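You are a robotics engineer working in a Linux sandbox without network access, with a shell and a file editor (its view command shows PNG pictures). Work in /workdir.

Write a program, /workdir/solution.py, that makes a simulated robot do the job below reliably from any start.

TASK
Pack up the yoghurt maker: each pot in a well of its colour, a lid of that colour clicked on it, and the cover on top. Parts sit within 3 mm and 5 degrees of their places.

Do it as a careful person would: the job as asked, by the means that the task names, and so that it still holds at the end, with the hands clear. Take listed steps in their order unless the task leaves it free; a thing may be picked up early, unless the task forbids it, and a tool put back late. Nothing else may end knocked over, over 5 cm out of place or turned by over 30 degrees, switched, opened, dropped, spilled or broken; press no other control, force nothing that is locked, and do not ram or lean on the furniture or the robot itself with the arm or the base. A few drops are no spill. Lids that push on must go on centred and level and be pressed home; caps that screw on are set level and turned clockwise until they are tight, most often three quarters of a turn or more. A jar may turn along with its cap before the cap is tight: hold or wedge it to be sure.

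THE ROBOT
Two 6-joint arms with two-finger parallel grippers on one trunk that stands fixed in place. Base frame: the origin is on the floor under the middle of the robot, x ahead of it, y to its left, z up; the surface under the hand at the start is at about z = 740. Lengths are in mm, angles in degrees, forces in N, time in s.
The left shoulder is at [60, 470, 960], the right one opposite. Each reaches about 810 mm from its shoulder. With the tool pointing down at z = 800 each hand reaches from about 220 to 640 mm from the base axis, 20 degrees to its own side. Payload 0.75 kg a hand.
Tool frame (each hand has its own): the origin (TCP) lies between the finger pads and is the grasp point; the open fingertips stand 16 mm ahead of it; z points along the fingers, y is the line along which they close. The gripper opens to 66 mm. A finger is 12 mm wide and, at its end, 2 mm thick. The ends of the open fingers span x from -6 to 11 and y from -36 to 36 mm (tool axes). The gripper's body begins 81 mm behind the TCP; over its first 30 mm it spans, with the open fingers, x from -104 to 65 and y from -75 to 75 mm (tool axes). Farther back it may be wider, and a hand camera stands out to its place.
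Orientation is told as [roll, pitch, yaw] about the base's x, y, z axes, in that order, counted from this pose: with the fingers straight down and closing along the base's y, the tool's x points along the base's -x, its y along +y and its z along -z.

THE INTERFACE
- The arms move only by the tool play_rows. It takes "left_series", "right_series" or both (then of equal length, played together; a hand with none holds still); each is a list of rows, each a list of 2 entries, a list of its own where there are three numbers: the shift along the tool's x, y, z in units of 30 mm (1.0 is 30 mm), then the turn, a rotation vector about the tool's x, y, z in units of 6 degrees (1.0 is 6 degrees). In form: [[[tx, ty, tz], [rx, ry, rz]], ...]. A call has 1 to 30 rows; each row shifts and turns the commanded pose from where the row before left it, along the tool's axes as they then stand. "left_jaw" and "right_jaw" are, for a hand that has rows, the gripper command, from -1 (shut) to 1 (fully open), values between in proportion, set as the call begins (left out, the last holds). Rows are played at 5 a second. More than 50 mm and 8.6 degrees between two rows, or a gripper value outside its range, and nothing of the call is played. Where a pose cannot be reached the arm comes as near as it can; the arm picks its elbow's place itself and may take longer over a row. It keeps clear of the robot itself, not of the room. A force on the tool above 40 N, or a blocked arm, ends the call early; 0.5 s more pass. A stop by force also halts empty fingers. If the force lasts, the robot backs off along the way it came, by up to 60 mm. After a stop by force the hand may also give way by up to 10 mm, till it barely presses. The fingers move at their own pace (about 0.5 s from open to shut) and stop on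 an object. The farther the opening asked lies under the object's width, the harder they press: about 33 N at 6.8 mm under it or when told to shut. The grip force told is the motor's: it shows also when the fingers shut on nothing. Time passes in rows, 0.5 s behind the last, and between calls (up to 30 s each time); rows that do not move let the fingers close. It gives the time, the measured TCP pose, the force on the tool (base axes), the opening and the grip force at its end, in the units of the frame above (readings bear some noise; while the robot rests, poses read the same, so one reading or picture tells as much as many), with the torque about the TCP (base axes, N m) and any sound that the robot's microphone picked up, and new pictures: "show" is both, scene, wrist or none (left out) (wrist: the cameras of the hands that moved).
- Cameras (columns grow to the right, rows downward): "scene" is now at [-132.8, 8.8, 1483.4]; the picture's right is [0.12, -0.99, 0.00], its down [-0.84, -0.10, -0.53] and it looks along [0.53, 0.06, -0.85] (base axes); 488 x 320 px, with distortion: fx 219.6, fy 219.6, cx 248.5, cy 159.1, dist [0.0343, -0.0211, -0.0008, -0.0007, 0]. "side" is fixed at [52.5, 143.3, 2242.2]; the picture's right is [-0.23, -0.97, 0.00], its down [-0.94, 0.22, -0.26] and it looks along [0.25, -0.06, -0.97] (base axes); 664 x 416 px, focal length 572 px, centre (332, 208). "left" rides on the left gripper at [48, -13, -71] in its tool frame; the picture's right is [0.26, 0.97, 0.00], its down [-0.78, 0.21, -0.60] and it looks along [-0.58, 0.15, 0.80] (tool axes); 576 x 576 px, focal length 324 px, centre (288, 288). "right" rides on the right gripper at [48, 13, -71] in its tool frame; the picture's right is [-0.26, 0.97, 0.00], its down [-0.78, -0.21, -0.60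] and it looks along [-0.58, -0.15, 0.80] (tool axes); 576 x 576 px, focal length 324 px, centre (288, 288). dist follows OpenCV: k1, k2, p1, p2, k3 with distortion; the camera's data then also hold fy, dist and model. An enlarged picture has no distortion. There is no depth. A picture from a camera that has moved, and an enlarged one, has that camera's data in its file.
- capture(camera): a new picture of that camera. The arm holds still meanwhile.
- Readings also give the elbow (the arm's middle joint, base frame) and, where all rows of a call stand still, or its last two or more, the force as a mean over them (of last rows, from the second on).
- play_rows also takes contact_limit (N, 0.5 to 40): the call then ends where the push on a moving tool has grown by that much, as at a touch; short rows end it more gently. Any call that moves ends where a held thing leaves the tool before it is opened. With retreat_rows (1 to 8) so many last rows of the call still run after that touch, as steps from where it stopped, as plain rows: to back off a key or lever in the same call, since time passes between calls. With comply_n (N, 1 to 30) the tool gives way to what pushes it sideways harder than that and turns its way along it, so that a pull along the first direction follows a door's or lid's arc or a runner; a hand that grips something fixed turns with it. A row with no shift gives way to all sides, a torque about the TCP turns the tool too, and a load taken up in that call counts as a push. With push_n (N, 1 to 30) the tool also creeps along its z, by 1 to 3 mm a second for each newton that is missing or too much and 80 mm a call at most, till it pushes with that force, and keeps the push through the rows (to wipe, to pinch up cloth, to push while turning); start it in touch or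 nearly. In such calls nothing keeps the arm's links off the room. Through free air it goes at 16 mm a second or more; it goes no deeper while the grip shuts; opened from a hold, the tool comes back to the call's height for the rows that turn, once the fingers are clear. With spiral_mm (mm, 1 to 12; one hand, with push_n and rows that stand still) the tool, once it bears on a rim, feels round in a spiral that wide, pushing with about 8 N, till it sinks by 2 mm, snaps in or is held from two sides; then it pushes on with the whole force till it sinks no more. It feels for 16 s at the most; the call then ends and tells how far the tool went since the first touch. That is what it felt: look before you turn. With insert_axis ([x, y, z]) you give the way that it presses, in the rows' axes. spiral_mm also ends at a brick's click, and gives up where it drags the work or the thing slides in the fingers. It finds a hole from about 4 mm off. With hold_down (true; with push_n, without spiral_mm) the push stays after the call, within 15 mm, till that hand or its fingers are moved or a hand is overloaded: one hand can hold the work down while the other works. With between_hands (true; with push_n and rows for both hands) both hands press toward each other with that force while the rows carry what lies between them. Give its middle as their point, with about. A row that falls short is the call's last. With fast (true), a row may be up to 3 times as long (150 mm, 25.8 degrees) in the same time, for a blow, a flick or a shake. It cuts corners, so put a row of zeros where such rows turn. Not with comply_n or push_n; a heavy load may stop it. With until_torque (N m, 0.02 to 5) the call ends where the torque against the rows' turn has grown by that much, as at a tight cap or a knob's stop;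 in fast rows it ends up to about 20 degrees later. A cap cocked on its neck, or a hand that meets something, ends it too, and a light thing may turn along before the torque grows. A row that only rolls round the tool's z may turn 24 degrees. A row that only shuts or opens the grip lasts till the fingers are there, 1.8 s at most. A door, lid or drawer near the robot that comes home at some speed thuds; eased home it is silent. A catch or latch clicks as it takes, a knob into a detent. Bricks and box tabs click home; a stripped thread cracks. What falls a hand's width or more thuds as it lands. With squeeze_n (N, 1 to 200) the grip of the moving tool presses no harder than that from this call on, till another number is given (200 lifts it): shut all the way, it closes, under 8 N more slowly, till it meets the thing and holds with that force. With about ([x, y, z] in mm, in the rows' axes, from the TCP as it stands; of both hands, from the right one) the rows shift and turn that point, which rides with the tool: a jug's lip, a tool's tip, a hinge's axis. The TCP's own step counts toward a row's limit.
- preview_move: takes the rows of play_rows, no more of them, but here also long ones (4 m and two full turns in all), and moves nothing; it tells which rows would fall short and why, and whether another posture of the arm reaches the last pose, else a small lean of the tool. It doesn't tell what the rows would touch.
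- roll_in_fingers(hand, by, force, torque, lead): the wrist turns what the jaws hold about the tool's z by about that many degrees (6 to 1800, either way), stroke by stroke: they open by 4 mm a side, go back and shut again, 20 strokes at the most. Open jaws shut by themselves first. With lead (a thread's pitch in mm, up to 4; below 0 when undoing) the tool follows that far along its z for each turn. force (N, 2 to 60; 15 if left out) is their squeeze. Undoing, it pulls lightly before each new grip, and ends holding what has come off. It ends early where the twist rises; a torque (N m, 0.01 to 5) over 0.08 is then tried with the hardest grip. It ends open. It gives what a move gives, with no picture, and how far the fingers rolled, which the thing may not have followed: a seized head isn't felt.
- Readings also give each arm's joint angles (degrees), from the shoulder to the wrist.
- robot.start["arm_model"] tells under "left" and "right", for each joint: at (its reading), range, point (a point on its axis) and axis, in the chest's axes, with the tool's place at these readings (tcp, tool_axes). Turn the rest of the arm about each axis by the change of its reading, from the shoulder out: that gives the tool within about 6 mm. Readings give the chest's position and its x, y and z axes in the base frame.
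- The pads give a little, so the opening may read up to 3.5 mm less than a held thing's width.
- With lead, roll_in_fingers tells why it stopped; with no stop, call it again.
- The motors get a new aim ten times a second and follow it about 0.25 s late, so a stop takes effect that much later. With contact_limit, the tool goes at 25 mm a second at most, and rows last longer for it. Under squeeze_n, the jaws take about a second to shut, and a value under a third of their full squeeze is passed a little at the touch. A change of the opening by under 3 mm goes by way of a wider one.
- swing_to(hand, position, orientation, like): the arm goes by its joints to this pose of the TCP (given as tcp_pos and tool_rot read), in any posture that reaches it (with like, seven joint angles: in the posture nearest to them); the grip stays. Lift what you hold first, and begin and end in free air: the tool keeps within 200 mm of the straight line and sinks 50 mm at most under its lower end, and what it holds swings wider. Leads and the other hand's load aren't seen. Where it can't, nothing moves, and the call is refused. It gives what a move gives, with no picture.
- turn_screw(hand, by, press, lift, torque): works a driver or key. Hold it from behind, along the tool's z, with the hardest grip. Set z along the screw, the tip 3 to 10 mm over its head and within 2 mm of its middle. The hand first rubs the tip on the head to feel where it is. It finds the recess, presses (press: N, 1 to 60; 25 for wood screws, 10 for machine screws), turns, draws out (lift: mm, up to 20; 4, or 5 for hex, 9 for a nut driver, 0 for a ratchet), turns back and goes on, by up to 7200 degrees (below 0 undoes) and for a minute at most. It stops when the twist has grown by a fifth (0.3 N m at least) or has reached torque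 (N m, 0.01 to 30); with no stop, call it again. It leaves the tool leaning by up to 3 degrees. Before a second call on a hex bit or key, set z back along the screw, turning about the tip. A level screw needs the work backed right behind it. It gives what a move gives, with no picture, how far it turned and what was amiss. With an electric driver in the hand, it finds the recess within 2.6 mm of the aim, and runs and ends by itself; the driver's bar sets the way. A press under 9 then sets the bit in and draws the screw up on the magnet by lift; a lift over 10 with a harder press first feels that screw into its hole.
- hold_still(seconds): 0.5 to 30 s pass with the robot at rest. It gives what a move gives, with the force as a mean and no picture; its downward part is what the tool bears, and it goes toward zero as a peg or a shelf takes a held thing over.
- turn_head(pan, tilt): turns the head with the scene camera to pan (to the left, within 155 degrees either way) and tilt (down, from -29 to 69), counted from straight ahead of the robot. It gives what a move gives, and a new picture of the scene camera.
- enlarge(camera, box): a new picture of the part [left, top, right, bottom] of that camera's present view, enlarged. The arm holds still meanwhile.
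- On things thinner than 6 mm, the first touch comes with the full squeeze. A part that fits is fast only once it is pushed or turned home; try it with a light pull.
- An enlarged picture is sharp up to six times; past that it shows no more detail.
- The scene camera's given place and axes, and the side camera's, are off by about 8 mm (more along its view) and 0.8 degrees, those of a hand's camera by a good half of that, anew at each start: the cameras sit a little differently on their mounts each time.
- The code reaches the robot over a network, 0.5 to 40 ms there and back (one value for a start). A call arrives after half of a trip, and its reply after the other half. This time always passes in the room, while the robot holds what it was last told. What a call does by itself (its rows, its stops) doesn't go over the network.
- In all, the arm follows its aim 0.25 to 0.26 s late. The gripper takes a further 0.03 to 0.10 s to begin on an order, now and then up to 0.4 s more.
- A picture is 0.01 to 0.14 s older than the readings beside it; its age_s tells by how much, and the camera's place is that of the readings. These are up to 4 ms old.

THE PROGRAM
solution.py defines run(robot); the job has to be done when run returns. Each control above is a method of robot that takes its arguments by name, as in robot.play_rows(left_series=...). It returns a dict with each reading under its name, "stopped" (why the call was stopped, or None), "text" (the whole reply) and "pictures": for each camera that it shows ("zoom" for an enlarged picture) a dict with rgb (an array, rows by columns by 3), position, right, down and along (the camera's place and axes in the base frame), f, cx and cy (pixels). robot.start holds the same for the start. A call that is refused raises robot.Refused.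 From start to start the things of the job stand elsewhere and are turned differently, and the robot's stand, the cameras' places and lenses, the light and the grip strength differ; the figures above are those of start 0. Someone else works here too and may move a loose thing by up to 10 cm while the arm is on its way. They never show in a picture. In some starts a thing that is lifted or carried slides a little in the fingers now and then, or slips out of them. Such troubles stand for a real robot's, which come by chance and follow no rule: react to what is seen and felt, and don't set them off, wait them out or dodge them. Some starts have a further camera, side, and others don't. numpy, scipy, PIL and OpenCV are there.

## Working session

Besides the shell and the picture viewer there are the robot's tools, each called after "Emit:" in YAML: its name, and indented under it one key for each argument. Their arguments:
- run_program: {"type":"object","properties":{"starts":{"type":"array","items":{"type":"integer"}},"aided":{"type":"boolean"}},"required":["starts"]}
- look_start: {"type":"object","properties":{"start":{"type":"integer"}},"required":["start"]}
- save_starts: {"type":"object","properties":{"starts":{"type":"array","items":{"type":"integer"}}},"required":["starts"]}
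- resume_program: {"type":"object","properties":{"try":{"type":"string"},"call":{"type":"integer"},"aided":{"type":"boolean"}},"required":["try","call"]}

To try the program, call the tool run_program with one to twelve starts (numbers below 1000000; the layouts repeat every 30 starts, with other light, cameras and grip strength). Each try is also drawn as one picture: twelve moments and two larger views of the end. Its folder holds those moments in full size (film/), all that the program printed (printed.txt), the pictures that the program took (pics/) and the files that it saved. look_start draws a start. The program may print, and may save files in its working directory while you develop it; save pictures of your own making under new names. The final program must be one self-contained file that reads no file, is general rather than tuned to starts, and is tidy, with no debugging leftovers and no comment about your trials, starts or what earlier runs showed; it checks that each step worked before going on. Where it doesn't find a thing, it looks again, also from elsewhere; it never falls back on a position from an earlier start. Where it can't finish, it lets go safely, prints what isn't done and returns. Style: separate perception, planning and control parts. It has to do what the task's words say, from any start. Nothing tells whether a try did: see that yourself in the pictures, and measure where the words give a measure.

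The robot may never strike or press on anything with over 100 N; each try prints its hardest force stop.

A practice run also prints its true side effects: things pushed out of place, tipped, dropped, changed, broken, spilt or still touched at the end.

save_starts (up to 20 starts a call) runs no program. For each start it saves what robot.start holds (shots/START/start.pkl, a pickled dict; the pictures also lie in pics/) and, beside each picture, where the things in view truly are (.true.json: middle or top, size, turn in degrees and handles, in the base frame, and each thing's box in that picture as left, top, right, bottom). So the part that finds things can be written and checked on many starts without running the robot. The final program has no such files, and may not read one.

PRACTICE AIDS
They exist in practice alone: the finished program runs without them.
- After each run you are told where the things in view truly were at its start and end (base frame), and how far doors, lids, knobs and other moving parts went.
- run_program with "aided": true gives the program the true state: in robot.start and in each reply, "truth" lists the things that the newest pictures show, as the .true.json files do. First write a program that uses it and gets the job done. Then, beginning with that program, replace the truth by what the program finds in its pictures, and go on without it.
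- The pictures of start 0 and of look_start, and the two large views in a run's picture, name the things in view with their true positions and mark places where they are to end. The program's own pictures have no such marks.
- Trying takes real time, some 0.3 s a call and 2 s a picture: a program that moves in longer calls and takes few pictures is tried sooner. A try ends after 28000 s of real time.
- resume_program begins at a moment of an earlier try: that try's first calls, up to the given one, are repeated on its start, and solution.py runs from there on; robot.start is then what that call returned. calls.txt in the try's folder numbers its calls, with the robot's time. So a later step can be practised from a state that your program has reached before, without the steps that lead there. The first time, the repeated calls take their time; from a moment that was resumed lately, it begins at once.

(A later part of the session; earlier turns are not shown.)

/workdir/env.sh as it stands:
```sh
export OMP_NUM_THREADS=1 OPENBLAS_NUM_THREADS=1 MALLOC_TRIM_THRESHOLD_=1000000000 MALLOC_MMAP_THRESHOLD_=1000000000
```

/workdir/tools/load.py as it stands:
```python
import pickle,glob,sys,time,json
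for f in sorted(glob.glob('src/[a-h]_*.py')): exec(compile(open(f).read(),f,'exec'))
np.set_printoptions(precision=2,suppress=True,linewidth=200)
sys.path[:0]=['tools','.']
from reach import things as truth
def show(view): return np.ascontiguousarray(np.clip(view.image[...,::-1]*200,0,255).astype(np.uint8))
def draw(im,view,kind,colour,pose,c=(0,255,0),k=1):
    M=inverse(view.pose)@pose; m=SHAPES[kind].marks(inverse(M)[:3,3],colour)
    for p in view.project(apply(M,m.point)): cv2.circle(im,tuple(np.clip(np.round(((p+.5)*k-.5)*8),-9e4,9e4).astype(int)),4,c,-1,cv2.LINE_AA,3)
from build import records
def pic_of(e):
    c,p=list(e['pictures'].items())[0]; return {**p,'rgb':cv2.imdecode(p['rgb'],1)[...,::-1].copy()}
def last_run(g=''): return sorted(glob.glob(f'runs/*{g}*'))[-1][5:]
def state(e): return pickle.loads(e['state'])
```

Emit:
run_program:
  starts: [0,2,3,4,5,6]

```text
start 0: the program ran to its end; ended at 2120 s after 1299 calls; force stops 0; side effects: yoghurt pot2 is still touched; picture: runs/018_start0/film.png
truly, at the start (base frame, mm): yoghurt maker base middle [509.0, 129.0, 767.0], turned 177.0 degrees; yoghurt pot middle [537.0, -138.0, 782.0], turned 77.0 degrees; yoghurt pot middle [657.0, -311.0, 774.0], turned -46.0 degrees; yoghurt pot middle [552.0, -422.0, 774.0], turned -177.0 degrees; yoghurt pot middle [722.0, -205.0, 774.0], turned -80.0 degrees; yoghurt pot middle [591.0, -44.0, 782.0], turned -159.0 degrees; yoghurt pot middle [330.0, -183.0, 782.0], turned -99.0 degrees; clear cover middle [504.0, 418.0, 790.0], turned -89.0 degrees; pot lid middle [328.0, 381.0, 756.0], turned -3.0 degrees; pot lid middle [309.0, 51.0, 748.0], turned -67.0 degrees; pot lid middle [319.0, 562.0, 753.0], turned 91.0 degrees; pot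 lid middle [445.0, -60.0, 756.0], turned 142.0 degrees; pot lid middle [374.0, -443.0, 748.0], turned -75.0 degrees; pot lid middle [347.0, 297.0, 756.0], turned -74.0 degrees; parts board middle [449.0, -160.0, 744.0], turned -90.0 degrees; parts board middle [456.0, 417.0, 744.0], turned -89.0 degrees
truly, at the end (base frame, mm): yoghurt maker base middle [509.0, 129.0, 767.0], turned 177.0 degrees; yoghurt pot middle [537.0, -138.0, 782.0], turned 77.0 degrees; yoghurt pot middle [657.0, -311.0, 774.0], turned -46.0 degrees; yoghurt pot middle [367.0, 477.0, 1150.0], turned -67.0 degrees; yoghurt pot middle [722.0, -205.0, 774.0], turned -80.0 degrees; yoghurt pot middle [591.0, -44.0, 782.0], turned -159.0 degrees; yoghurt pot middle [330.0, -183.0, 782.0], turned -99.0 degrees; clear cover middle [504.0, 418.0, 790.0], turned -89.0 degrees; pot lid middle [328.0, 381.0, 756.0], turned -3.0 degrees; pot lid middle [309.0, 51.0, 748.0], turned -67.0 degrees; pot lid middle [319.0, 562.0, 753.0], turned 91.0 degrees; pot lid middle [445.0, -60.0, 756.0], turned 142.0 degrees; pot lid middle [374.0, -443.0, 748.0], turned -75.0 degrees; pot lid middle [347.0, 297.0, 756.0], turned -74.0 degrees; parts board middle [456.0, 417.0, 744.0], turned -89.0 degrees
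Setback: the blue pot does not go into its place.
Setback: the blue pot does not go into its place.
Setback: the blue pot does not go into its place.
Setback: the blue pot does not go into its place.
Setback: the blue pot does not go into its place.
Setback: the blue pot does not go into its place.
Setback: the blue pot does not go into its place.
Setback: the blue pot does not go into its place.
Setback: the blue pot does not go into its place.
Setback: the left hand is held up.
Setback: the blue pot does not go into its place.
Setback: the blue pot does not go into its place.
Setback: the blue pot does not go into its place.
Setback: the blue pot does not go into its place.
Setback: the blue pot does not go into its place.
Setback: the blue pot does not go into its place.
Setback: the blue pot does not go into its place.
Setback: the blue pot does not go into its place.
Setback: the blue pot does not go into its place.
Setback: the blue pot does not go into its place.
Setback: the blue pot does not go into its place.

start 2: the program ran to its end; ended at 1652 s after 809 calls; force stops 1, the hardest at 40 N; side effects: none; picture: runs/018_start2/film.png
truly, at the start (base frame, mm): yoghurt maker base middle [467.0, 179.0, 767.0], turned -94.0 degrees; yoghurt pot middle [562.0, -82.0, 782.0], turned -89.0 degrees; yoghurt pot middle [612.0, 7.0, 779.0], turned 176.0 degrees; yoghurt pot middle [484.0, -15.0, 782.0], turned 167.0 degrees; yoghurt pot middle [563.0, -186.0, 782.0], turned -178.0 degrees; yoghurt pot middle [313.0, -20.0, 782.0], turned -58.0 degrees; yoghurt pot middle [661.0, -279.0, 774.0], turned -42.0 degrees; clear cover middle [504.0, 519.0, 790.0], turned 91.0 degrees; pot lid middle [344.0, 470.0, 756.0], turned -90.0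 degrees; pot lid middle [361.0, -248.0, 756.0], turned -120.0 degrees; pot lid middle [367.0, 726.0, 748.0], turned -174.0 degrees; pot lid middle [386.0, -141.0, 756.0], turned -34.0 degrees; pot lid middle [467.0, -116.0, 756.0], turned -88.0 degrees; pot lid middle [325.0, 390.0, 756.0], turned 102.0 degrees; parts board middle [449.0, -110.0, 744.0], turned -90.0 degrees; parts board middle [449.0, 470.0, 744.0], turned -90.0 degrees
truly, at the end (base frame, mm): yoghurt maker base middle [468.0, 179.0, 767.0], turned -94.0 degrees; yoghurt pot middle [434.0, 251.0, 796.0], turned -63.0 degrees; yoghurt pot middle [429.0, 182.0, 796.0], turned -122.0 degrees; yoghurt pot middle [423.0, 112.0, 796.0], turned 170.0 degrees; yoghurt pot middle [511.0, 245.0, 796.0], turned -157.0 degrees; yoghurt pot middle [506.0, 176.0, 796.0], turned -51.0 degrees; yoghurt pot middle [502.0, 106.0, 796.0], turned 23.0 degrees; clear cover middle [467.0, 178.0, 828.0], turned -94.0 degrees; pot lid middle [506.0, 176.0, 830.0], turned -133.0 degrees; pot lid middle [429.0, 182.0, 830.0], turned -91.0 degrees; pot lid middle [423.0, 112.0, 830.0], turned 102.0 degrees; pot lid middle [511.0, 245.0, 830.0], turned 90.0 degrees; pot lid middle [434.0, 251.0, 830.0], turned -55.0 degrees; pot lid middle [502.0, 106.0, 830.0], turned 140.0 degrees; parts board middle [449.0, 470.0, 744.0], turned -90.0 degrees
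Setback: the yellow pot is not where it was.
Setback: the yellow pot is not where it was.
Setback: the yellow pot is not where it was.
Setback: the blue lid is not where the hand took it.
Setback: the cover does not sit in its place.
Setback: the left arm was stopped: stopped in row 1 (left hand): the force on the tool passed its limit at 40 N (the readings are from after the stop); the commanded pose is now the measured one.
Setback: the cover does not sit in its place.
Setback: the cover does not sit in its place.
Setback: the cover does not sit in its place.
Setback: the cover does not sit in its place.
Setback: the left hand is held up.
Setback: the left hand is held up.

start 3: the program ran to its end; ended at 478 s after 244 calls; force stops 0; side effects: none; picture: runs/018_start3/film.png
truly, at the start (base frame, mm): yoghurt maker base middle [473.0, 229.0, 767.0], turned -88.0 degrees; yoghurt pot middle [724.0, -116.0, 774.0], turned 141.0 degrees; yoghurt pot middle [603.0, -214.0, 779.0], turned 136.0 degrees; yoghurt pot middle [321.0, -227.0, 774.0], turned 71.0 degrees; yoghurt pot middle [462.0, -105.0, 782.0], turned 166.0 degrees; yoghurt pot middle [622.0, -29.0, 774.0], turned -65.0 degrees; yoghurt pot middle [447.0, -226.0, 778.0], turned 15.0 degrees; clear cover middle [504.0, 565.0, 790.0], turned 83.0 degrees; pot lid middle [309.0, 441.0, 756.0], turned 88.0 degrees; pot lid middle [323.0, 72.0, 755.0], turned 175.0 degrees; pot lid middle [355.0, 538.0, 756.0], turned 174.0 degrees; pot lid middle [376.0, -9.0, 756.0], turned 93.0 degrees; pot lid middle [364.0, -107.0, 756.0], turned 23.0 degrees; pot lid middle [313.0, 179.0, 748.0], turned 151.0 degrees; parts board middle [449.0, -60.0, 744.0], turned -90.0 degrees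; yoghurt maker leaflet middle [779.0, 230.0, 873.0], turned -90.0 degrees
truly, at the end (base frame, mm): yoghurt maker base middle [473.0, 229.0, 767.0], turned -88.0 degrees; yoghurt pot middle [724.0, -116.0, 774.0], turned 141.0 degrees; yoghurt pot middle [514.0, 162.0, 796.0], turned -167.0 degrees; yoghurt pot middle [509.0, 302.0, 796.0], turned 53.0 degrees; yoghurt pot middle [437.0, 158.0, 796.0], turned 151.0 degrees; yoghurt pot middle [512.0, 231.0, 796.0], turned -54.0 degrees; yoghurt pot middle [433.0, 228.0, 796.0], turned 97.0 degrees; clear cover middle [504.0, 565.0, 790.0], turned 83.0 degrees; pot lid middle [309.0, 441.0, 756.0], turned 88.0 degrees; pot lid middle [323.0, 72.0, 755.0], turned 175.0 degrees; pot lid middle [355.0, 538.0, 756.0], turned 174.0 degrees; pot lid middle [376.0, -9.0, 756.0], turned 93.0 degrees; pot lid middle [364.0, -107.0, 756.0], turned 23.0 degrees; pot lid middle [313.0, 179.0, 748.0], turned 151.0 degrees; parts board middle [449.0, 520.0, 744.0], turned -90.0 degrees

start 4: the program ran to its end; ended at 1036 s after 566 calls; force stops 17, the hardest at 40 N; side effects: none; picture: runs/018_start4/film.png
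truly, at the start (base frame, mm): yoghurt maker base middle [483.0, 38.0, 767.0], turned 179.0 degrees; yoghurt pot middle [518.0, -475.0, 774.0], turned 76.0 degrees; yoghurt pot middle [739.0, -218.0, 774.0], turned -5.0 degrees; yoghurt pot middle [308.0, 133.0, 774.0], turned 27.0 degrees; yoghurt pot middle [514.0, -388.0, 774.0], turned 52.0 degrees; yoghurt pot middle [607.0, -351.0, 779.0], turned -1.0 degrees; yoghurt pot middle [426.0, -268.0, 782.0], turned -45.0 degrees; clear cover middle [524.0, 380.0, 790.0], turned 82.0 degrees; pot lid middle [373.0, 371.0, 756.0], turned -92.0 degrees; pot lid middle [456.0, 193.0, 748.0], turned 28.0 degrees; pot lid middle [364.0, 534.0, 752.0], turned -50.0 degrees; pot lid middle [429.0, -112.0, 756.0], turned -47.0 degrees; pot lid middle [330.0, -191.0, 756.0], turned 114.0 degrees; pot lid middle [368.0, 295.0, 756.0], turned 79.0 degrees; parts board middle [449.0, -210.0, 744.0], turned -90.0 degrees; parts board middle [478.0, 367.0, 744.0], turned -92.0 degrees
truly, at the end (base frame, mm): yoghurt maker base middle [483.0, 38.0, 767.0], turned 179.0 degrees; yoghurt pot middle [545.0, 67.0, 808.0], turned 164.0 degrees; yoghurt pot middle [739.0, -218.0, 774.0], turned -5.0 degrees; yoghurt pot middle [552.0, -2.0, 796.0], turned 2.0 degrees; yoghurt pot middle [514.0, -388.0, 774.0], turned 52.0 degrees; yoghurt pot middle [483.0, -1.0, 796.0], turned 44.0 degrees; yoghurt pot middle [426.0, -268.0, 782.0], turned -45.0 degrees; clear cover middle [524.0, 380.0, 790.0], turned 82.0 degrees; pot lid middle [373.0, 371.0, 756.0], turned -92.0 degrees; pot lid middle [456.0, 193.0, 748.0], turned 28.0 degrees; pot lid middle [364.0, 534.0, 752.0], turned -50.0 degrees; pot lid middle [429.0, -112.0,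 756.0], turned -47.0 degrees; pot lid middle [330.0, -191.0, 756.0], turned 114.0 degrees; pot lid middle [368.0, 295.0, 756.0], turned 79.0 degrees
he left arm was stopped: stopped in row 7 (left hand): the force on the tool passed its limit at 40 N (the readings are from after the stop); the commanded pose is now the measured one.
Setback: the left arm was stopped: stopped in row 7 (left hand): the force on the tool passed its limit at 40 N (the readings are from after the stop); the commanded pose is now the measured one.
Setback: the left arm was stopped: stopped in row 7 (left hand): the force on the tool passed its limit at 40 N (the readings are from after the stop); the commanded pose is now the measured one.
Setback: the left arm was stopped: stopped in row 5 (left hand): the force on the tool passed its limit at 40 N (the readings are from after the stop); the commanded pose is now the measured one.
Setback: the left arm was stopped: stopped in row 8 (left hand): the arm was blocked (hand on something outside); the commanded pose is now the measured one.
Setback: the left arm was stopped: stopped in row 8 (left hand): the force on the tool passed its limit at 40 N (the readings are from after the stop); the commanded pose is now the measured one.
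Setback: the left arm was stopped: stopped in row 8 (left hand): the force on the tool passed its limit at 40 N (the readings are from after the stop); the commanded pose is now the measured one.
Setback: the left arm was stopped: stopped in row 7 (left hand): the force on the tool passed its limit at 40 N (the readings are from after the stop); the commanded pose is now the measured one.
Setback: the left arm was stopped: stopped in row 5 (left hand): the force on the tool passed its limit at 40 N (the readings are from after the stop); the commanded pose is now the measured one.
Setback: the left arm was stopped: stopped in row 8 (left hand): the force on the tool passed its limit at 40 N (the readings are from after the stop); the commanded pose is now the measured one.
Setback: the left arm was stopped: stopped in row 5 (left hand): the force on the tool passed its limit at 40 N (the readings are from after the stop); the commanded pose is now the measured one.
Setback: the left arm was stopped: stopped in row 8 (left hand): the force on the tool passed its limit at 40 N (the readings are from after the stop); the commanded pose is now the measured one.
Setback: the left arm was stopped: stopped in row 7 (left hand): the force on the tool passed its limit at 40 N (the readings are from after the stop); the commanded pose is now the measured one.

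start 5: the program ran to its end; ended at 1042 s after 565 calls; force stops 10, the hardest at 40 N; side effects: none; picture: runs/018_start5/film.png
truly, at the start (base frame, mm): yoghurt maker base middle [469.0, 80.0, 767.0], turned -90.0 degrees; yoghurt pot middle [318.0, -195.0, 782.0], turned -11.0 degrees; yoghurt pot middle [633.0, -75.0, 774.0], turned -33.0 degrees; yoghurt pot middle [428.0, -243.0, 782.0], turned 2.0 degrees; yoghurt pot middle [463.0, -368.0, 779.0], turned 57.0 degrees; yoghurt pot middle [572.0, -172.0, 782.0], turned 121.0 degrees; yoghurt pot middle [628.0, 81.0, 774.0], turned 94.0 degrees; clear cover middle [523.0, 421.0, 789.0], turned 88.0 degrees; pot lid middle [349.0, 418.0, 756.0], turned 174.0 degrees; pot lid middle [411.0, -127.0, 756.0], turned -20.0 degrees; pot lid middle [361.0, 496.0, 756.0], turned 94.0 degrees; pot lid middle [614.0, -347.0, 752.0], turned 173.0 degrees; pot lid middle [315.0, 23.0, 748.0], turned 90.0 degrees; pot lid middle [309.0, 242.0, 755.0], turned -86.0 degrees; parts board middle [449.0, -210.0, 744.0], turned -90.0 degrees; parts board middle [434.0, 370.0, 744.0], turned -88.0 degrees
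truly, at the end (base frame, mm): yoghurt maker base middle [469.0, 80.0, 767.0], turned -90.0 degrees; yoghurt pot middle [508.0, 79.0, 796.0], turned 118.0 degrees; yoghurt pot middle [633.0, -75.0, 774.0], turned -33.0 degrees; yoghurt pot middle [430.0, 10.0, 796.0], turned 28.0 degrees; yoghurt pot middle [-42.0, 229.0, 73.0], turned -19.0 degrees; yoghurt pot middle [572.0, -172.0, 782.0], turned 121.0 degrees; yoghurt pot middle [507.0, 10.0, 796.0], turned 83.0 degrees; clear cover middle [523.0, 421.0, 789.0], turned 88.0 degrees; pot lid middle [349.0, 418.0, 756.0], turned 174.0 degrees; pot lid middle [411.0, -127.0, 756.0], turned -20.0 degrees; pot lid middle [361.0, 496.0, 756.0], turned 94.0 degrees; pot lid middle [614.0, -347.0, 752.0], turned 173.0 degrees; pot lid middle [315.0, 23.0, 748.0], turned 90.0 degrees; pot lid middle [309.0, 242.0, 755.0], turned -86.0 degrees
stopped: stopped in row 6 (left hand): the force on the tool passed its limit at 40 N (the readings are from after the stop); the commanded pose is now the measured one.
Setback: the left arm was stopped: stopped in row 9 (left hand): the arm was blocked (hand on something outside); the commanded pose is now the measured one.
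Setback: the left arm was stopped: stopped in row 6 (left hand): the force on the tool passed its limit at 40 N (the readings are from after the stop); the commanded pose is now the measured one.
Setback: the left arm was stopped: stopped in row 8 (left hand): the force on the tool passed its limit at 40 N (the readings are from after the stop); the commanded pose is now the measured one.
Setback: the left arm was stopped: stopped in row 9 (left hand): the arm was blocked (hand on something outside); the commanded pose is now the measured one.
Setback: the left arm was stopped: stopped in row 9 (left hand): the arm was blocked (hand on something outside); the commanded pose is now the measured one.
Setback: the left arm was stopped: stopped in row 8 (left hand): the force on the tool passed its limit at 40 N (the readings are from after the stop); the commanded pose is now the measured one.
Setback: the left arm was stopped: stopped in row 9 (left hand): the force on the tool passed its limit at 40 N (the readings are from after the stop); the commanded pose is now the measured one.
Setback: the left arm was stopped: stopped in row 8 (left hand): the force on the tool passed its limit at 40 N (the readings are from after the stop); the commanded pose is now the measured one.
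Setback: the left arm was stopped: stopped in row 8 (left hand): the force on the tool passed its limit at 40 N (the readings are from after the stop); the commanded pose is now the measured one.
Setback: the left arm was stopped: stopped in row 9 (left hand): the arm was blocked; the commanded pose is now the measured one.
Setback: the left arm was stopped: stopped in row 6 (left hand): the force on the tool passed its limit at 40 N (the readings are from after the stop); the commanded pose is now the measured one.
Setback: the left arm was stopped: stopped in row 8 (left hand): the arm was blocked (hand on something outside); the commanded pose is now the measured one.
Setback: the left arm was stopped: stopped in row 8 (left hand): the force on the tool passed its limit at 40 N (the readings are from after the stop); the commanded pose is now the measured one.

start 6: the program ran to its end; ended at 835 s after 452 calls; force stops 0; side effects: none; picture: runs/018_start6/film.png
truly, at the start (base frame, mm): yoghurt maker base middle [469.0, 188.0, 767.0], turned -92.0 degrees; yoghurt pot middle [620.0, 19.0, 778.0], turned 180.0 degrees; yoghurt pot middle [574.0, -58.0, 782.0], turned -156.0 degrees; yoghurt pot middle [667.0, -180.0, 774.0], turned 104.0 degrees; yoghurt pot middle [425.0, -106.0, 782.0], turned -4.0 degrees; yoghurt pot middle [457.0, -223.0, 782.0], turned -17.0 degrees; yoghurt pot middle [588.0, -314.0, 774.0], turned 97.0 degrees; clear cover middle [534.0, 548.0, 790.0], turned 69.0 degrees; pot lid middle [352.0, 436.0, 756.0], turned 119.0 degrees; pot lid middle [461.0, -7.0, 756.0], turned -38.0 degrees; pot lid middle [316.0, 599.0, 754.0], turned 31.0 degrees; pot lid middle [337.0, -36.0, 756.0], turned 162.0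 degrees; pot lid middle [358.0, -237.0, 756.0], turned -78.0 degrees; pot lid middle [315.0, 210.0, 748.0], turned 14.0 degrees; parts board middle [449.0, -110.0, 744.0], turned -90.0 degrees; parts board middle [449.0, 470.0, 744.0], turned -90.0 degrees
truly, at the end (base frame, mm): yoghurt maker base middle [469.0, 188.0, 767.0], turned -92.0 degrees; yoghurt pot middle [431.0, 260.0, 796.0], turned -81.0 degrees; yoghurt pot middle [431.0, 189.0, 796.0], turned -128.0 degrees; yoghurt pot middle [428.0, 120.0, 796.0], turned 136.0 degrees; yoghurt pot middle [510.0, 257.0, 796.0], turned 7.0 degrees; yoghurt pot middle [508.0, 188.0, 796.0], turned 13.0 degrees; yoghurt pot middle [506.0, 118.0, 796.0], turned 160.0 degrees; clear cover middle [469.0, 188.0, 828.0], turned -92.0 degrees; pot lid middle [508.0, 188.0, 830.0], turned 83.0 degrees; pot lid middle [431.0, 189.0, 830.0], turned -13.0 degrees; pot lid middle [510.0, 257.0, 830.0], turned -42.0 degrees; pot lid middle [428.0, 120.0, 830.0], turned -180.0 degrees; pot lid middle [431.0, 260.0, 830.0], turned -38.0 degrees; pot lid middle [506.0, 118.0, 830.0], turned 4.0 degrees; parts board middle [449.0, 470.0, 744.0], turned -90.0 degrees
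```

```bash
cd /workdir; ./L 018_start6 170 | grep -v "  down\|  gap\|  look" | tail -95
```

```text
125 MOVE right blue pot 3 False 3.54 35.00
137   in hand [-0.29 -0.01  0.   -0.15 -0.28  0.37] (0.83 0.71)
139   in hand [-0.1  -0.14  0.    0.25 -0.17  0.02] (0.84 0.72)
142   settled 2 [ 0.26 -0.01 -0.16]
143   enter [0.53 1.17 4.42]
144   floor [0.89 1.89 2.15]
149   left [ -0.55   0.43 150.78   0.9   -0.52  -0.02] True
149 MOVE left blue pot 2 False 3.87 30.00
161   in hand [ 0.29  0.11  0.   -0.53  0.38  0.31] (0.90 0.77)
163   in hand [ 0.04  0.16  0.   -0.32  0.05  0.02] (0.90 0.79)
167   settled 3 [-0.39  0.04 -0.82]
168   enter [ 1.75 -1.02  5.  ]
171   floor [ 0.24 -0.71  2.26]
176   left [-0.56 -0.14 45.98  1.01  0.56 -0.77] True
176 MOVE right yellow pot None [310. 110. 740.] 5.83 30.00
189   in hand [-0.32 -0.42  0.    1.09 -0.49  0.62] (0.94 0.80)
194   settled 4 [0.12 0.02 0.81]
195   touch [0.3  0.22 0.48]
202 MOVE left yellow pot 4 False 0.37 -0.00
212   in hand [ 0.2  -0.31 -0.    0.59  0.26  0.3 ] (0.95 0.79)
214   in hand [ 0.14  0.05 -0.   -0.08  0.16  0.02] (0.96 0.82)
217   settled 2 [-0.74  0.55 -1.24]
218   enter [-0.33 -0.31 -1.71]
219   floor [ 0.44 -0.62  1.53]
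224   left [-0.5  -0.11 45.6   0.69  0.49 -1.11] True
224 MOVE left red pot None [310. 110. 740.] 10.09 52.50
236   in hand [ 0.01  0.21  0.    1.48  0.17 -0.06] (0.81 0.68)
237   settled 0 [0.19 0.69 0.42]
238   touch [0.52 1.21 1.94]
245 MOVE left red pot 5 False 0.39 -0.00
254   in hand [ 0.21 -0.28 -0.    0.16  0.27  0.27] (0.96 0.84)
256   in hand [ 0.1   0.02 -0.   -0.01  0.11  0.01] (0.96 0.89)
259   settled 2 [-0.39 -0.74 -2.28]
260   enter [-1.92 -0.3  -0.94]
261   floor [-1.03 -0.45  0.91]
266   left [-0.52 -0.12 43.48  0.01  0.15 -1.46] True
266 MOVE left yellow lid 0 False 1.61 7.00
275   in hand [ 0.14  1.3   0.   -0.5   0.24 -3.61] (0.83 0.93)
277   in hand [ 0.03  0.58 -0.   -0.1  -0.01  0.16] (0.83 0.87)
278   settled 0 [ 0.19 -0.39  0.71]
279   enter [2.2  0.61 3.93]
281   pressed 14 [ 1.05  2.68 -0.68] True
286   left [-0.33 -0.07 53.95 -0.35 -0.67 -0.87] True
286 MOVE left red lid 1 False 1.47 -0.00
296   in hand [ 0.07  0.25  0.    0.16  0.17 -0.06] (0.85 0.87)
298   in hand [-0.02 -0.32  0.   -0.04  0.   -0.03] (0.85 0.80)
299   settled 0 [-0.1  -0.18  1.48]
300   enter [-0.64  0.01 -0.9 ]
302   pressed 14 [-1.26  0.25 -0.87] True
307   left [-0.27 -0.08 50.45 -0.49 -0.21 -0.67] True
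307 MOVE left blue lid 3 False 1.80 7.00
318   in hand [ 0.2  -0.32  0.    0.78  0.22 -0.14] (0.82 0.77)
320   in hand [ 0.11  0.29  0.   -0.03 -0.01  0.06] (0.82 0.86)
322   settled 1 [ 0.14 -0.4   0.67]
323   enter [-0.26  0.18 -1.2 ]
325   pressed 14 [-0.54  0.14 -0.8 ] True
330   left [-0.28 -0.06 49.6  -0.5  -0.89 -0.84] True
330 MOVE left blue lid 2 False 1.77 -0.00
339   in hand [-0.24 -0.37  0.   -0.59 -0.02 -0.15] (0.83 0.81)
341   in hand [-0.25  0.02  0.    0.06  0.04 -0.05] (0.76 0.81)
342   settled 0 [ 0.74 -0.06  0.33]
343   enter [ 0.77 -0.29  3.25]
345   pressed 14 [-1.04  0.34 -0.74] True
350   left [-0.29 -0.08 57.61  0.1  -0.37  0.42] True
350 MOVE left yellow lid 4 False 1.99 15.00
360   in hand [ 0.08 -0.52  0.    0.6   0.06  0.07] (0.76 0.75)
362   in hand [ 0.27 -0.74 -0.    0.18  0.28 -0.15] (0.75 0.84)
364   settled 1 [-0.86 -0.31 -0.22]
365   enter [ 1.71 -1.99  3.33]
367   pressed 14 [-0.55 -0.35 -0.47] True
372   left [-0.37 -0.09 56.36  0.28  0.06  0.13] True
372 MOVE right red lid None [350. -40. 748.] 6.43 -0.00
383   in hand [-0.07 -0.63 -0.    0.41 -0.19 -0.04] (0.85 1.00)
387   settled 3 [-0.3   1.11 -0.47]
388   touch [-0.82  0.03 -0.97]
395 MOVE left red lid 5 False 1.42 7.00
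407   in hand [ 0.02 -1.22 -0.   -1.27  0.13  0.15] (0.85 0.76)
409   in hand [-0.02  0.01 -0.    0.12  0.09 -0.08] (0.83 0.87)
410   settled 0 [0.72 0.1  0.69]
411   enter [-0.3   0.39  1.63]
413   pressed 14 [-0.3   0.3   2.83] True
418   left [-0.45 -0.14 52.87 -0.22 -1.54  0.42] True
422 MOVE left cover None False 0.54 -0.00
434   in hand [-0.01 -0.2   0.17  0.73  0.18 -0.93] (0.77 0.83)
436   in hand [ 0.06  0.11  0.09 -0.2   0.06  0.09] (0.77 0.83)
437   settled 0 [0.19 0.24 1.67]
439   cover [-2.01  2.03  0.03 -4.5  -2.97 20.54] [-2.2   2.2  -0.04 -3.91 -3.76 20.87] [-8.1, 6.9, -2.6]
440   cover [-2.6   2.45 -0.05 -3.46 -3.29 10.92] [-2.2   2.2  -0.04 -3.91 -3.76 10.87] [-7.6, 5.8, -1.3]
441   cover [-2.8   2.75  0.07  1.09  2.26 11.17] [-2.2   2.2  -0.04  4.09  4.24 10.87] [-11.2, 9.3, -0.2]
442   cover [-1.82  1.82  0.12  0.94  1.47  7.47] [-1.    1.   -0.01  4.02  4.05  6.58] [5.0, -4.7, 0.4]
443   cover [-0.55  0.69  0.19  0.87  1.7   2.81] [-0. -0.  0.  3.  3.  2.] [6.3, -5.5, -0.6]
444   cover [-0.16  0.28  0.18  0.53  0.9  -0.09] [-0. -0.  0.  0. -0. -1.] [8.1, -6.9, -1.7]
446   cover [-0.16  0.18  0.18  0.01 -0.13 -0.3 ]
451   left [ 2.05 -0.26  0.04  0.13  3.44 -0.23] True
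452 END None
```

```bash
cd /workdir && ./L 018_start0 170 | head -60
```

```text
 23 left cal 6 6 [-0.21 -0.36  0.53  3.11  0.94  1.76] [ 0.24 -0.02  0.62  0.07  0.36  2.65] [500.   120.05 740.12] 0.85
 38 right cal 6 6 [ 0.73 -0.11  0.41 -2.18  0.58 -1.69] [ 0.1   0.55 -0.52 -2.6   4.27  6.44] [505.77 127.16 739.97] 0.86
 38 13 things True
 38 MOVE right blue pot None [350. -90. 748.] 6.66 -0.00
 40   look 0.2s 1 lost [] blue pot [-11.3   2.5  -1.9]
 41   down [1.35 1.14 2.38] [ 547.56 -424.28  737.94] 0.02
 42   look 0.2s 1 lost [] blue pot [0.3 0.5 0.3]
 43   down [ 0.04 -0.67  0.62] [ 547.85 -423.73  738.28] 0.02
 44   gap 52.60 [ 0.05 -0.65  0.32]
 47   in hand [ 0.24  0.4   0.   -0.18 -0.12  0.54] (0.96 0.98)
 47   look 0.2s 1 lost [] base [-2.3  2.  -0.5]
 50   settled 2 [-0.01  0.07 -0.31]
 51   touch [1.61 1.73 0.7 ]
 58   look 0.5s 3 lost [] base [ 0.4 -0.6 -0.4] blue pot [ 0.2 -0.7 -1.7]
 58 MOVE left blue pot 2 False 1.58 20.00
 61   look 1.2s 3 lost [] blue lid [-9.  -6.6  0.4] yellow pot [-16.5 -12.8  -0.2] blue pot [-9.4 -4.6  0.6]
 62   down [ 0.27 -0.46  0.44] [342.43 -93.05 747.48] 0.02
 63   look 0.5s 3 lost [] blue pot [-0.   0.5  0.2]
 64   down [ 0.31 -1.94  1.7 ] [342.44 -92.57 747.72] 0.03
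 66   gap 52.30 [ 0.55  1.37 -1.1 ]
 69   in hand [-0.24 -0.32  0.    0.19  0.17  0.35] (0.94 0.74)
 69   look 0.2s 0 lost []
 71   in hand [-0.07 -0.1   0.    0.23 -0.07 -0.07] (0.93 0.75)
 71   look 0.2s 0 lost []
 72   settled 0 [ 0.03 -0.49  1.09]
 73   enter [ 3.39 -2.92 11.47]
 77   in hand [ 0.07  1.24 -0.   -1.04  0.01  0.06] (0.93 0.72)
 77   look 0.4s 0 lost []
 79   in hand [ 0.03  0.03 -0.   -0.08  0.04  0.03] (0.93 0.73)
 79   look 0.1s 0 lost []
 83   settled 3 [-0.5   0.5   0.52]
 84   enter [ 4.14 -3.28 11.72]
 88   in hand [ 0.06  0.67 -0.   -0.58  0.03  0.03] (0.93 0.74)
 88   look 0.4s 0 lost []
 90   in hand [ 0.03  0.    0.   -0.03  0.04  0.01] (0.93 0.74)
 90   look 0.1s 0 lost []
 92   settled 1 [-0.24 -0.34 -1.11]
 93   enter [ 5.23 -3.42 11.24]
 97   in hand [ 0.11  1.22 -0.   -0.83  0.08 -0.03] (0.93 0.72)
 97   look 0.2s 0 lost []
 99   in hand [ 0.03  0.05 -0.   -0.11  0.03  0.04] (0.93 0.74)
 99   look 0.1s 0 lost []
102   settled 2 [ 0.09  0.73 -0.98]
103   enter [ 3.55 -2.22 11.63]
105 SETBACK the blue pot does not go into its place
108   in hand [ 0.08  1.46  0.   -1.57  0.06  0.08] (0.93 0.91)
108   look 0.2s 1 lost [] yellow pot [-14.2  -4.6  -0.6]
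112   settled 3 [ 0.51  1.01 -0.61]
113   touch [-0.42  0.73  0.42]
120   look 0.4s 6 lost [] base [0. 0. 0.] red lid [-20.9  -6.6  -0.2] blue pot [ 0.  -1.1 -0.9]
120 MOVE left blue pot 2 False 2.32 20.00
122   look 0.5s 6 lost [] base [0. 0. 0.] blue pot [-0.1 -0.2 -0.1]
123   down [-0.88  0.22  0.38] [300.03 169.54 738.44] 0.01
124   look 0.3s 4 lost [] blue pot [0.  0.8 0.7]
125   down [ 0.82 -0.76  0.68] [300.04 170.36 739.12] 0.02
126   gap 52.70 [ 0.95 -0.73  0.45]
129   in hand [-0.    0.02  0.   -0.24  0.26  0.19] (0.92 0.66)
129   look 0.3s 0 lost []
131   in hand [ 0.04 -0.01 -0.    0.06  0.07 -0.01] (0.92 0.72)
131   look 0.1s 0 lost []
```

```bash
cd /workdir && ./L 018_start2 170 | grep -n "" | grep -B7 -A3 "SETBACK" | cut -d: -f2- | cut -c1-170 | head -150
```

```text
176   look 0.9s 1 lost [] yellow pot [-12.7 -18.3   3.7]
176 MOVE right yellow pot None [350. -40. 748.] 12.00 52.50
179   look 0.3s 2 lost [] yellow pot [12.2 18.4 -4.1]
179 MOVE left yellow pot None [350. -40. 748.] 11.07 55.00
182   look 1.3s 2 lost [] red pot [-16.9 -14.8   3.8] yellow pot [-12.7 -18.2   4.2]
182 MOVE right yellow pot None [350. -40. 748.] 10.56 57.50
185   look 0.6s 0 lost ['yellow pot']
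185 SETBACK the yellow pot is not where it was
188   look 2.4s 1 lost ['yellow pot'] red pot [17.  14.8 -4.3]
196   survey [] True
196 MOVE left yellow pot None [360. -30. 748.] 11.18 57.50
--
222   look 0.4s 1 lost [] yellow pot [-13.2 -18.8   4.6]
222 MOVE right yellow pot None [360. -30. 748.] 11.87 52.50
225   look 0.2s 2 lost [] yellow pot [13.  18.5 -4.4]
225 MOVE left yellow pot None [360. -30. 748.] 11.25 55.00
228   look 0.7s 2 lost [] red pot [-15.4 -17.    2.8] yellow pot [-12.2 -18.1   4.2]
228 MOVE right yellow pot None [360. -30. 748.] 10.46 57.50
231   look 1.0s 1 lost ['yellow pot'] red pot [15.8 16.5 -2.4]
231 SETBACK the yellow pot is not where it was
234   look 0.6s 2 lost ['yellow pot']
242   survey [] True
242 MOVE left yellow pot None [360. -30. 748.] 11.21 57.50
244   look 0.5s 1 lost [] yellow pot [-14.7 -18.9   0.3]
244 MOVE right yellow pot None [360. -30. 748.] 11.88 52.50
247   look 0.2s 2 lost [] yellow pot [12.9 18.3 -4.3]
247 MOVE left yellow pot None [360. -30. 748.] 11.30 55.00
250   look 0.6s 2 lost [] red pot [-15.5 -16.3   2.8] yellow pot [-12.4 -18.    4.4]
250 MOVE right yellow pot None [360. -30. 748.] 10.49 57.50
253   look 1.1s 1 lost ['yellow pot'] red pot [15.7 15.9 -2.6]
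253 SETBACK the yellow pot is not where it was
256   look 0.6s 2 lost ['yellow pot']
264   survey [] True
264 MOVE left yellow pot None [360. -30. 748.] 11.19 57.50
--
438   look 0.2s 2 lost [] blue lid [ 0.1 -0.2 -0.2]
439   down [-0.83  0.09  0.6 ] [ 371.57 -152.78  750.11] 0.05
440   look 0.1s 1 lost [] blue lid [ 0.2 -0.3  0.1]
441   down [ 0.55 -0.33  0.14] [ 371.8  -153.04  750.21] 0.04
442   gap 56.00 [ 0.72 -1.15  0.28]
445   in hand [-0.03 -1.67  0.    0.01  0.31  0.49] (0.81 0.53)
445   look 0.1s 0 lost []
447 SETBACK the blue lid is not where the hand took it
451   in hand [-0.1  -0.06 -0.   -0.27 -0.1  -0.06] (0.86 0.88)
451   look 0.1s 0 lost []
452   settled 0 [-0.32  0.44  0.29]
--
597   cover [-2.64  2.7   0.16  0.23  2.3  10.65] [-2.2   2.2  -0.04  4.09  4.24 10.87] [-10.3, 8.8, 0.4]
598   cover [-1.53  1.62  0.29  0.18  1.83  5.09] [-1.    1.   -0.01  4.02  4.05  6.58] [6.8, -4.8, -0.6]
599   cover [-0.6   0.54  0.32  0.12  1.55  0.81] [0. 0. 0. 3. 3. 2.] [6.3, -5.2, -1.5]
600   cover [-0.09  0.25  0.28 -0.44  0.93 -0.4 ] [ 0.  0.  0.  0.  0. -1.] [7.8, -7.3, -1.7]
602   cover [ 0.02  0.16  0.21 -1.47 -1.02 -0.7 ]
607   look 0.2s 1 lost [] cover [ 0.7 -3.9 -9.1]
607   left [ 1.27 -2.41 -0.41  6.01  1.84 -9.72] False
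607 SETBACK the cover does not sit in its place
609   look 0.5s 5 lost ['blue lid', 'blue lid'] red lid [-0.1 -0.6 -0. ] yellow lid [-0.2 -0.1 -0.4] yellow lid [ 0.2 -0.3 -0.3] red lid [ 0.  -0.1 -0.2]
611   look 0.4s 2 lost ['blue lid'] blue lid [-0.1  0.6 -0. ]
613   look 0.3s 2 lost [] blue lid [ 0.4 -9.4  5.1]
613 MOVE left cover None False 0.77 -0.00
615   look 0.1s 1 lost [] cover [-0.4 -5.5 -6.1]
617   down [ 1.78 -0.7   3.45] [461.33 160.27 777.22] 2.50
618   look 0.1s 1 lost [] cover [ 0.6 -1.7 -0.1]
619   down [ 0.95 -0.34  7.29] [460.49 158.64 777.15] 2.16
624 SETBACK the left arm was stopped: stopped in row 1 (left hand): the force on the tool passed its limit at 40 N (the readings are from after the stop); the commanded p
628   look 0.4s 5 lost ['blue lid', 'blue lid'] red lid [0.9 0.6 0.2] yellow lid [ 0.9 -0.   0.3] yellow lid [ 0.8 -0.2 -0.2] red lid [ 0.9 -0.  -0. ]
630   look 0.2s 2 lost ['blue lid'] blue lid [ 0.3 -0.7 -0.9]
632   look 0.2s 2 lost [] blue lid [ 0.5 -0.2  0.4]
--
650   cover [-2.96  2.26  0.11  0.61  2.19 11.6 ] [-2.2   2.2  -0.04  4.09  4.24 10.87] [-11.0, 9.2, 0.0]
651   cover [-1.56  1.67  0.24  0.23  2.13  5.69] [-1.    1.   -0.01  4.02  4.05  6.58] [5.4, -4.1, -0.5]
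652   cover [-0.34  0.69  0.18  0.26  1.71  1.66] [0. 0. 0. 3. 3. 2.] [6.5, -4.2, -0.9]
653   cover [ 0.18  0.29 -0.05  0.06  0.53 -0.47] [ 0.  0.  0.  0.  0. -1.] [9.1, -6.7, -0.5]
655   cover [ 0.09  0.19 -0.14 -0.05 -0.1  -0.55]
660   look 0.1s 1 lost [] cover [-0.4 -0.6 -1.1]
660   left [ 3.76 -0.85 -0.31  2.13  4.89 -1.46] False
660 SETBACK the cover does not sit in its place
662   look 0.3s 5 lost ['blue lid', 'blue lid'] red lid [-0.4 -0.   0. ] yellow lid [-0.3  0.1  0. ] yellow lid [-0.6  0.2  0.3] red lid [-0.5  0.   0.1]
664   look 0.2s 2 lost ['blue lid'] blue lid [ 0.1 -0.1  0.6]
666   look 0.2s 2 lost [] blue lid [-0.3 -0.3  0. ]
--
684   cover [-2.57  2.58  0.27  0.9   2.7  11.79] [-2.2   2.2  -0.04  4.09  4.24 10.87] [-11.1, 9.7, 0.8]
685   cover [-1.55  1.6   0.34  0.38  1.98  5.42] [-1.    1.   -0.01  4.02  4.05  6.58] [4.9, -3.9, -1.0]
686   cover [-0.12  0.52  0.34  0.33  2.03  0.75] [0. 0. 0. 3. 3. 2.] [4.9, -4.9, -0.9]
687   cover [ 0.3   0.02  0.12  0.67  1.38 -0.63] [ 0.  0.  0.  0.  0. -1.] [8.8, -5.8, -1.1]
689   cover [ 0.11  0.02  0.02 -0.49 -0.4  -0.61]
694   look 0.2s 1 lost [] cover [-0.2 -1.  -2.4]
694   left [ 3.7  -2.07 -0.41  3.57  4.7  -2.77] False
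694 SETBACK the cover does not sit in its place
696   look 0.3s 5 lost ['blue lid', 'blue lid'] red lid [-0.1 -0.8  0. ] yellow lid [-0.3 -0.3 -0.1] yellow lid [-0.  -0.1  0.1] red lid [ 0.1 -0.1 -0.1]
698   look 0.2s 2 lost ['blue lid'] blue lid [0.  0.4 0.4]
700   look 0.2s 2 lost [] blue lid [-0.1  0.3 -0.2]
--
718   cover [-2.79  2.49  0.07  0.86  2.6  10.86] [-2.2   2.2  -0.04  4.09  4.24 10.87] [-12.3, 10.2, 0.9]
719   cover [-1.67  1.6   0.04  0.77  1.93  6.17] [-1.    1.   -0.01  4.02  4.05  6.58] [4.1, -2.9, 1.1]
720   cover [-0.44  0.62  0.03  0.77  1.75  1.72] [0. 0. 0. 3. 3. 2.] [3.6, -2.2, 0.0]
721   cover [ 0.07  0.23  0.01  0.71  1.26 -0.38] [ 0.  0.  0.  0.  0. -1.] [9.1, -4.5, -1.2]
723   cover [-0.02  0.23 -0.18  0.02 -0.12 -0.47]
728   look 0.1s 1 lost [] cover [-0.2 -4.7 -7.6]
728   left [ 1.49 -1.44 -0.5   7.08  2.34 -8.07] False
728 SETBACK the cover does not sit in its place
730   look 0.4s 5 lost ['blue lid', 'blue lid'] red lid [0.2 0.5 0.1] yellow lid [ 0.3 -0.  -0.1] yellow lid [ 0.4 -0.1 -0.2] red lid [ 0.1 -0.   0.2]
732   look 0.2s 2 lost ['blue lid'] blue lid [-0.1 -0.6 -0.4]
734   look 0.2s 2 lost [] blue lid [ 0.3 -0.   0.2]
--
755   cover [-2.77  2.33  0.17  0.69  2.34 10.48] [-2.2   2.2  -0.04  4.09  4.24 10.87] [-9.3, 8.9, -1.5]
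756   cover [-1.56  1.45  0.27  0.57  1.9   5.25] [-1.    1.   -0.01  4.02  4.05  6.58] [4.6, -2.6, -1.5]
757   cover [-0.24  0.57  0.27  0.51  1.86  1.37] [0. 0. 0. 3. 3. 2.] [5.7, -3.1, -0.7]
758   cover [ 0.17  0.17  0.16  0.5   0.86 -0.43] [ 0.  0.  0.  0.  0. -1.] [8.8, -5.6, -2.7]
760   cover [ 0.19  0.07 -0.13  0.33 -0.22 -0.52]
765   look 0.1s 1 lost [] cover [-0.  -1.  -2.9]
765   left [ 2.7  -2.1  -0.42  4.54  3.5  -3.31] False
765 SETBACK the cover does not sit in its place
767   look 0.4s 5 lost ['blue lid', 'blue lid'] cover [0.6 0.4 0.3] red lid [ 0.3 -0.1  0. ] yellow lid [ 0.1 -0.1 -0.1] yellow lid [ 0.1 -0.2  0. ] red lid [ 0.3 -0.3 -0
769   look 0.2s 1 lost ['blue lid'] blue lid [ 0.1  0.2 -0. ]
771   look 0.2s 2 lost [] blue lid [ 0.2 -0.4  1. ]
771 MOVE left cover None False 1.35 -0.00
773   look 0.1s 1 lost [] cover [-1.3 -4.5 -0.8]
775   down [ 1.75 -0.57  2.02] [479.1  161.42 782.33] 13.39
776   look 0.1s 1 lost [] cover [ 1.5  1.4 -2.2]
778   down [-1.72 -2.21 10.98] [484.84 161.57 781.3 ] 16.45
779 SETBACK the left hand is held up
783   look 0.3s 5 lost ['blue lid', 'blue lid'] red lid [-0.   0.3 -0.2] yellow lid [0.  0.3 0. ] yellow lid [-0.3  0.4  0.3] red lid [-0.3  0.2  0.2]
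785   look 0.2s 1 lost ['blue lid'] blue lid [-0.1 -0.3 -0.1]
787   look 0.2s 2 lost [] blue lid [-0.3  0.1 -0.9]
787 MOVE left cover None False 1.26 -0.00
789   look 0.2s 1 lost [] cover [-1.6 -3.9 -0.4]
791   down [2.4  0.98 2.02] [481.02 162.59 783.95] 15.31
792   look 0.2s 1 lost [] cover [ 2.8  0.6 -4.6]
794   down [-0.03 -2.24 12.81] [487.73 162.14 780.54] 18.15
795 SETBACK the left hand is held up
799   look 0.3s 5 lost ['blue lid', 'blue lid'] red lid [ 0.  -0.4  0. ] yellow lid [-0.  -0.4 -0.1] yellow lid [ 0.1 -0.4  0. ] red lid [-0.1 -0.3  0.2]
801   look 0.2s 1 lost ['blue lid'] blue lid [-0.  0.  0.]
803   look 0.2s 2 lost [] blue lid [ 0.   0.1 -0.4]
```

```bash
cd /workdir && for s in 2 3 4 5 6; do ./L 018_start$s 170 | head -2; done; ./L 018_start3 170 | grep "MOVE\|SETB\|END\|survey" ; ./L 018_start4 170 | grep -B12 -A6 -m2 "SETBACK"; ./L 018_start5 170 | grep -B6 -A4 -m2 "SETBACK"
```

```text
 23 left cal 6 6 [ 0.08 -0.59  0.78  3.85 -0.55  0.42] [-0.37 -0.01  0.33 -1.78  1.62  0.57] [460.15 165.53 740.14] 1.09
 38 right cal 6 6 [ 1.79  0.32 -0.08 -3.89 -2.6  -1.02] [ 0.17 -0.1   0.4   5.42  4.74  3.41] [467.45 178.12 739.86] 1.25
 23 left cal 6 6 [-0.27 -0.25  0.29  1.41 -1.13 -2.05] [ 0.4   0.79  0.38  0.62 -2.16  4.75] [475.53 228.71 739.62] 0.86
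 40 right cal 6 6 [-1.1  -0.14  0.25  2.52 -0.31 -2.08] [ 0.12  0.16 -0.25 -1.94 -0.46  3.81] [477.04 232.34 740.14] 1.00
 23 left cal 6 6 [ 0.17 -0.62  0.7   0.38 -1.88  2.39] [-0.28 -0.13  0.03  1.26 -0.21 -8.74] [486.87  34.91 740.17] 0.88
 37 right cal 6 5 [ 0.28  0.24 -0.61  0.16 -1.88  1.01] [-0.1  -0.47  0.07 -3.44  2.75  9.98] [490.95  39.31 740.15] 0.59
 22 left cal 6 6 [ 0.16 -0.15  0.34 -2.72  0.35  0.8 ] [-0.34  0.45  0.32  0.38 -1.32  2.75] [470.28  87.86 739.97] 0.66
 37 right cal 6 6 [ 0.25  0.07  0.21  0.74 -1.86 -1.72] [ -0.03  -0.09   0.47  -4.16   6.38 -10.97] [468.83  85.3  740.02] 0.45
 22 left cal 6 5 [-0.06 -0.32  0.38 -0.15 -0.92  1.23] [ 0.51  0.62 -0.03  0.96 -1.6   7.34] [472.8  190.16 740.07] 0.87
 40 right cal 6 6 [-1.73 -0.59  0.98  3.74  0.61 -3.68] [-0.71 -0.13 -0.02  0.22 -2.15  1.78] [471.73 190.   740.17] 0.66
 40 MOVE right yellow pot None [480.  30. 748.] 6.31 25.00
 61 MOVE left yellow pot 0 False 0.93 15.00
 87 MOVE right red pot None [480.  30. 748.] 7.73 40.00
106 MOVE left red pot 1 False 0.93 15.00
130 MOVE left blue pot 3 False 4.94 35.00
153 MOVE right blue pot None [470.  30. 748.] 7.47 20.00
175 MOVE left blue pot 2 False 0.96 15.00
197 MOVE right yellow pot None [480.  30. 748.] 7.17 25.00
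216 MOVE left yellow pot 4 False 0.93 15.00
240 MOVE right red pot None [480.  30. 748.] 10.77 52.50
244 END pot
108   look 0.3s 5 lost [] base [0. 0. 0.] blue pot [-12.8  12.2  -0.5] red pot [-0.3  0.9  0.6]
109   down [-1.32 -0.18  1.35] [304.71  28.44 739.36] 0.01
110   gap 53.40 [-1.57 -0.19  1.24]
113   in hand [ 0.03 -0.14 -0.    0.03  0.53  0.27] (0.96 0.84)
113   look 0.2s 1 lost [] base [0. 0. 0.]
115   in hand [ 0.02  0.01  0.   -0.02  0.03  0.  ] (0.96 0.86)
115   look 0.2s 1 lost [] base [0. 0. 0.]
117   settled 1 [-0.1  -0.17 -1.19]
118   enter [-2.91 -4.16  1.55]
119   floor [-3.03 -4.46  2.76]
124   look 0.3s 2 lost [] base [0. 0. 0.] red pot [ 0.1 -0.8 -1.4]
124   left [ -0.37   0.27 141.93   2.78   4.36   0.37] False
124 SETBACK the red pot does not sit in its place
125 MOVE left red pot 5 False 2.09 20.00
127   look 0.3s 2 lost [] base [0. 0. 0.] red pot [0.5 0.1 0.4]
128   down [-0.17 -0.19 -0.33] [558.16  73.36 762.32] 0.01
129   look 0.3s 2 lost [] base [0. 0. 0.] red pot [-0.7 -0.   0.6]
130   down [ 1.2   0.01 -1.  ] [557.53  73.31 762.97] 0.03
131   gap 53.20 [ 0.92 -0.8  -1.97]
134 SETBACK the red pot is not where the hand took it
138   look 0.5s 3 lost ['red pot'] base [-3.3 -4.3  0.6]
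146   survey ['red pot'] False
148   look 0.3s 2 lost ['red pot'] yellow pot [-1.9 18.4  0. ]
150   look 0.3s 0 lost ['red pot']
153   look 0.3s 1 lost ['red pot'] base [0. 0. 0.]
155   look 0.2s 1 lost ['red pot'] cover [-1.6 -7.2  3.6]
 60 MOVE left red pot 1 False 5.68 40.00
 62   look 0.4s 4 lost [] blue pot [ 8.2 -8.  -1.7] red pot [2.6 0.6 1.3]
 63   down [0.27 2.05 0.12] [ 323.28 -190.47  749.08] 0.04
 64   look 0.3s 2 lost [] red pot [-0.6  0.3  1.2]
 66   down [ 0.07  0.57 -2.23] [ 322.73 -190.14  750.29] 0.05
 67   gap 53.40 [ 0.14  0.27 -2.08]
 70 SETBACK the red pot is not where the hand took it
 73   in hand [ -0.39  10.02   0.03 -14.45   0.04  -2.33] (0.82 0.53)
 73   look 0.4s 0 lost ['cover']
 74   settled 0 [ 0.43 -0.07 -1.31]
 75   touch [0.57 0.1  1.28]
--
107 MOVE right blue pot 3 False 0.97 15.00
110   look 0.2s 4 lost [] blue pot [-2.7 -0.9 -3.2]
111   down [-1.   -1.31 -0.59] [ 431.53 -238.6   746.15] 0.00
112   look 0.2s 4 lost [] blue pot [0.2 0.1 0.2]
113   down [0.14 0.46 0.58] [ 431.7  -238.52  746.38] 0.00
114   gap 53.10 [0.05 0.96 0.39]
115 SETBACK the right arm was stopped: stopped in row 6 (right hand): the held thing left the tool; the commanded pose is now the measured one
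119   look 0.2s 4 lost [] blue pot [-12.3  14.2   2.4]
119 MOVE right blue pot 3 False 0.97 15.00
121   look 0.3s 5 lost [] blue pot [0.1 0.1 0.6]
122   down [-0.94 -0.71 -0.38] [ 431.45 -240.12  745.93] 0.00
```

```bash
cd /workdir && . ./env.sh && python tools/v.py 018_start2 447 607 609 615 618 776
```

```text
(no output)
```

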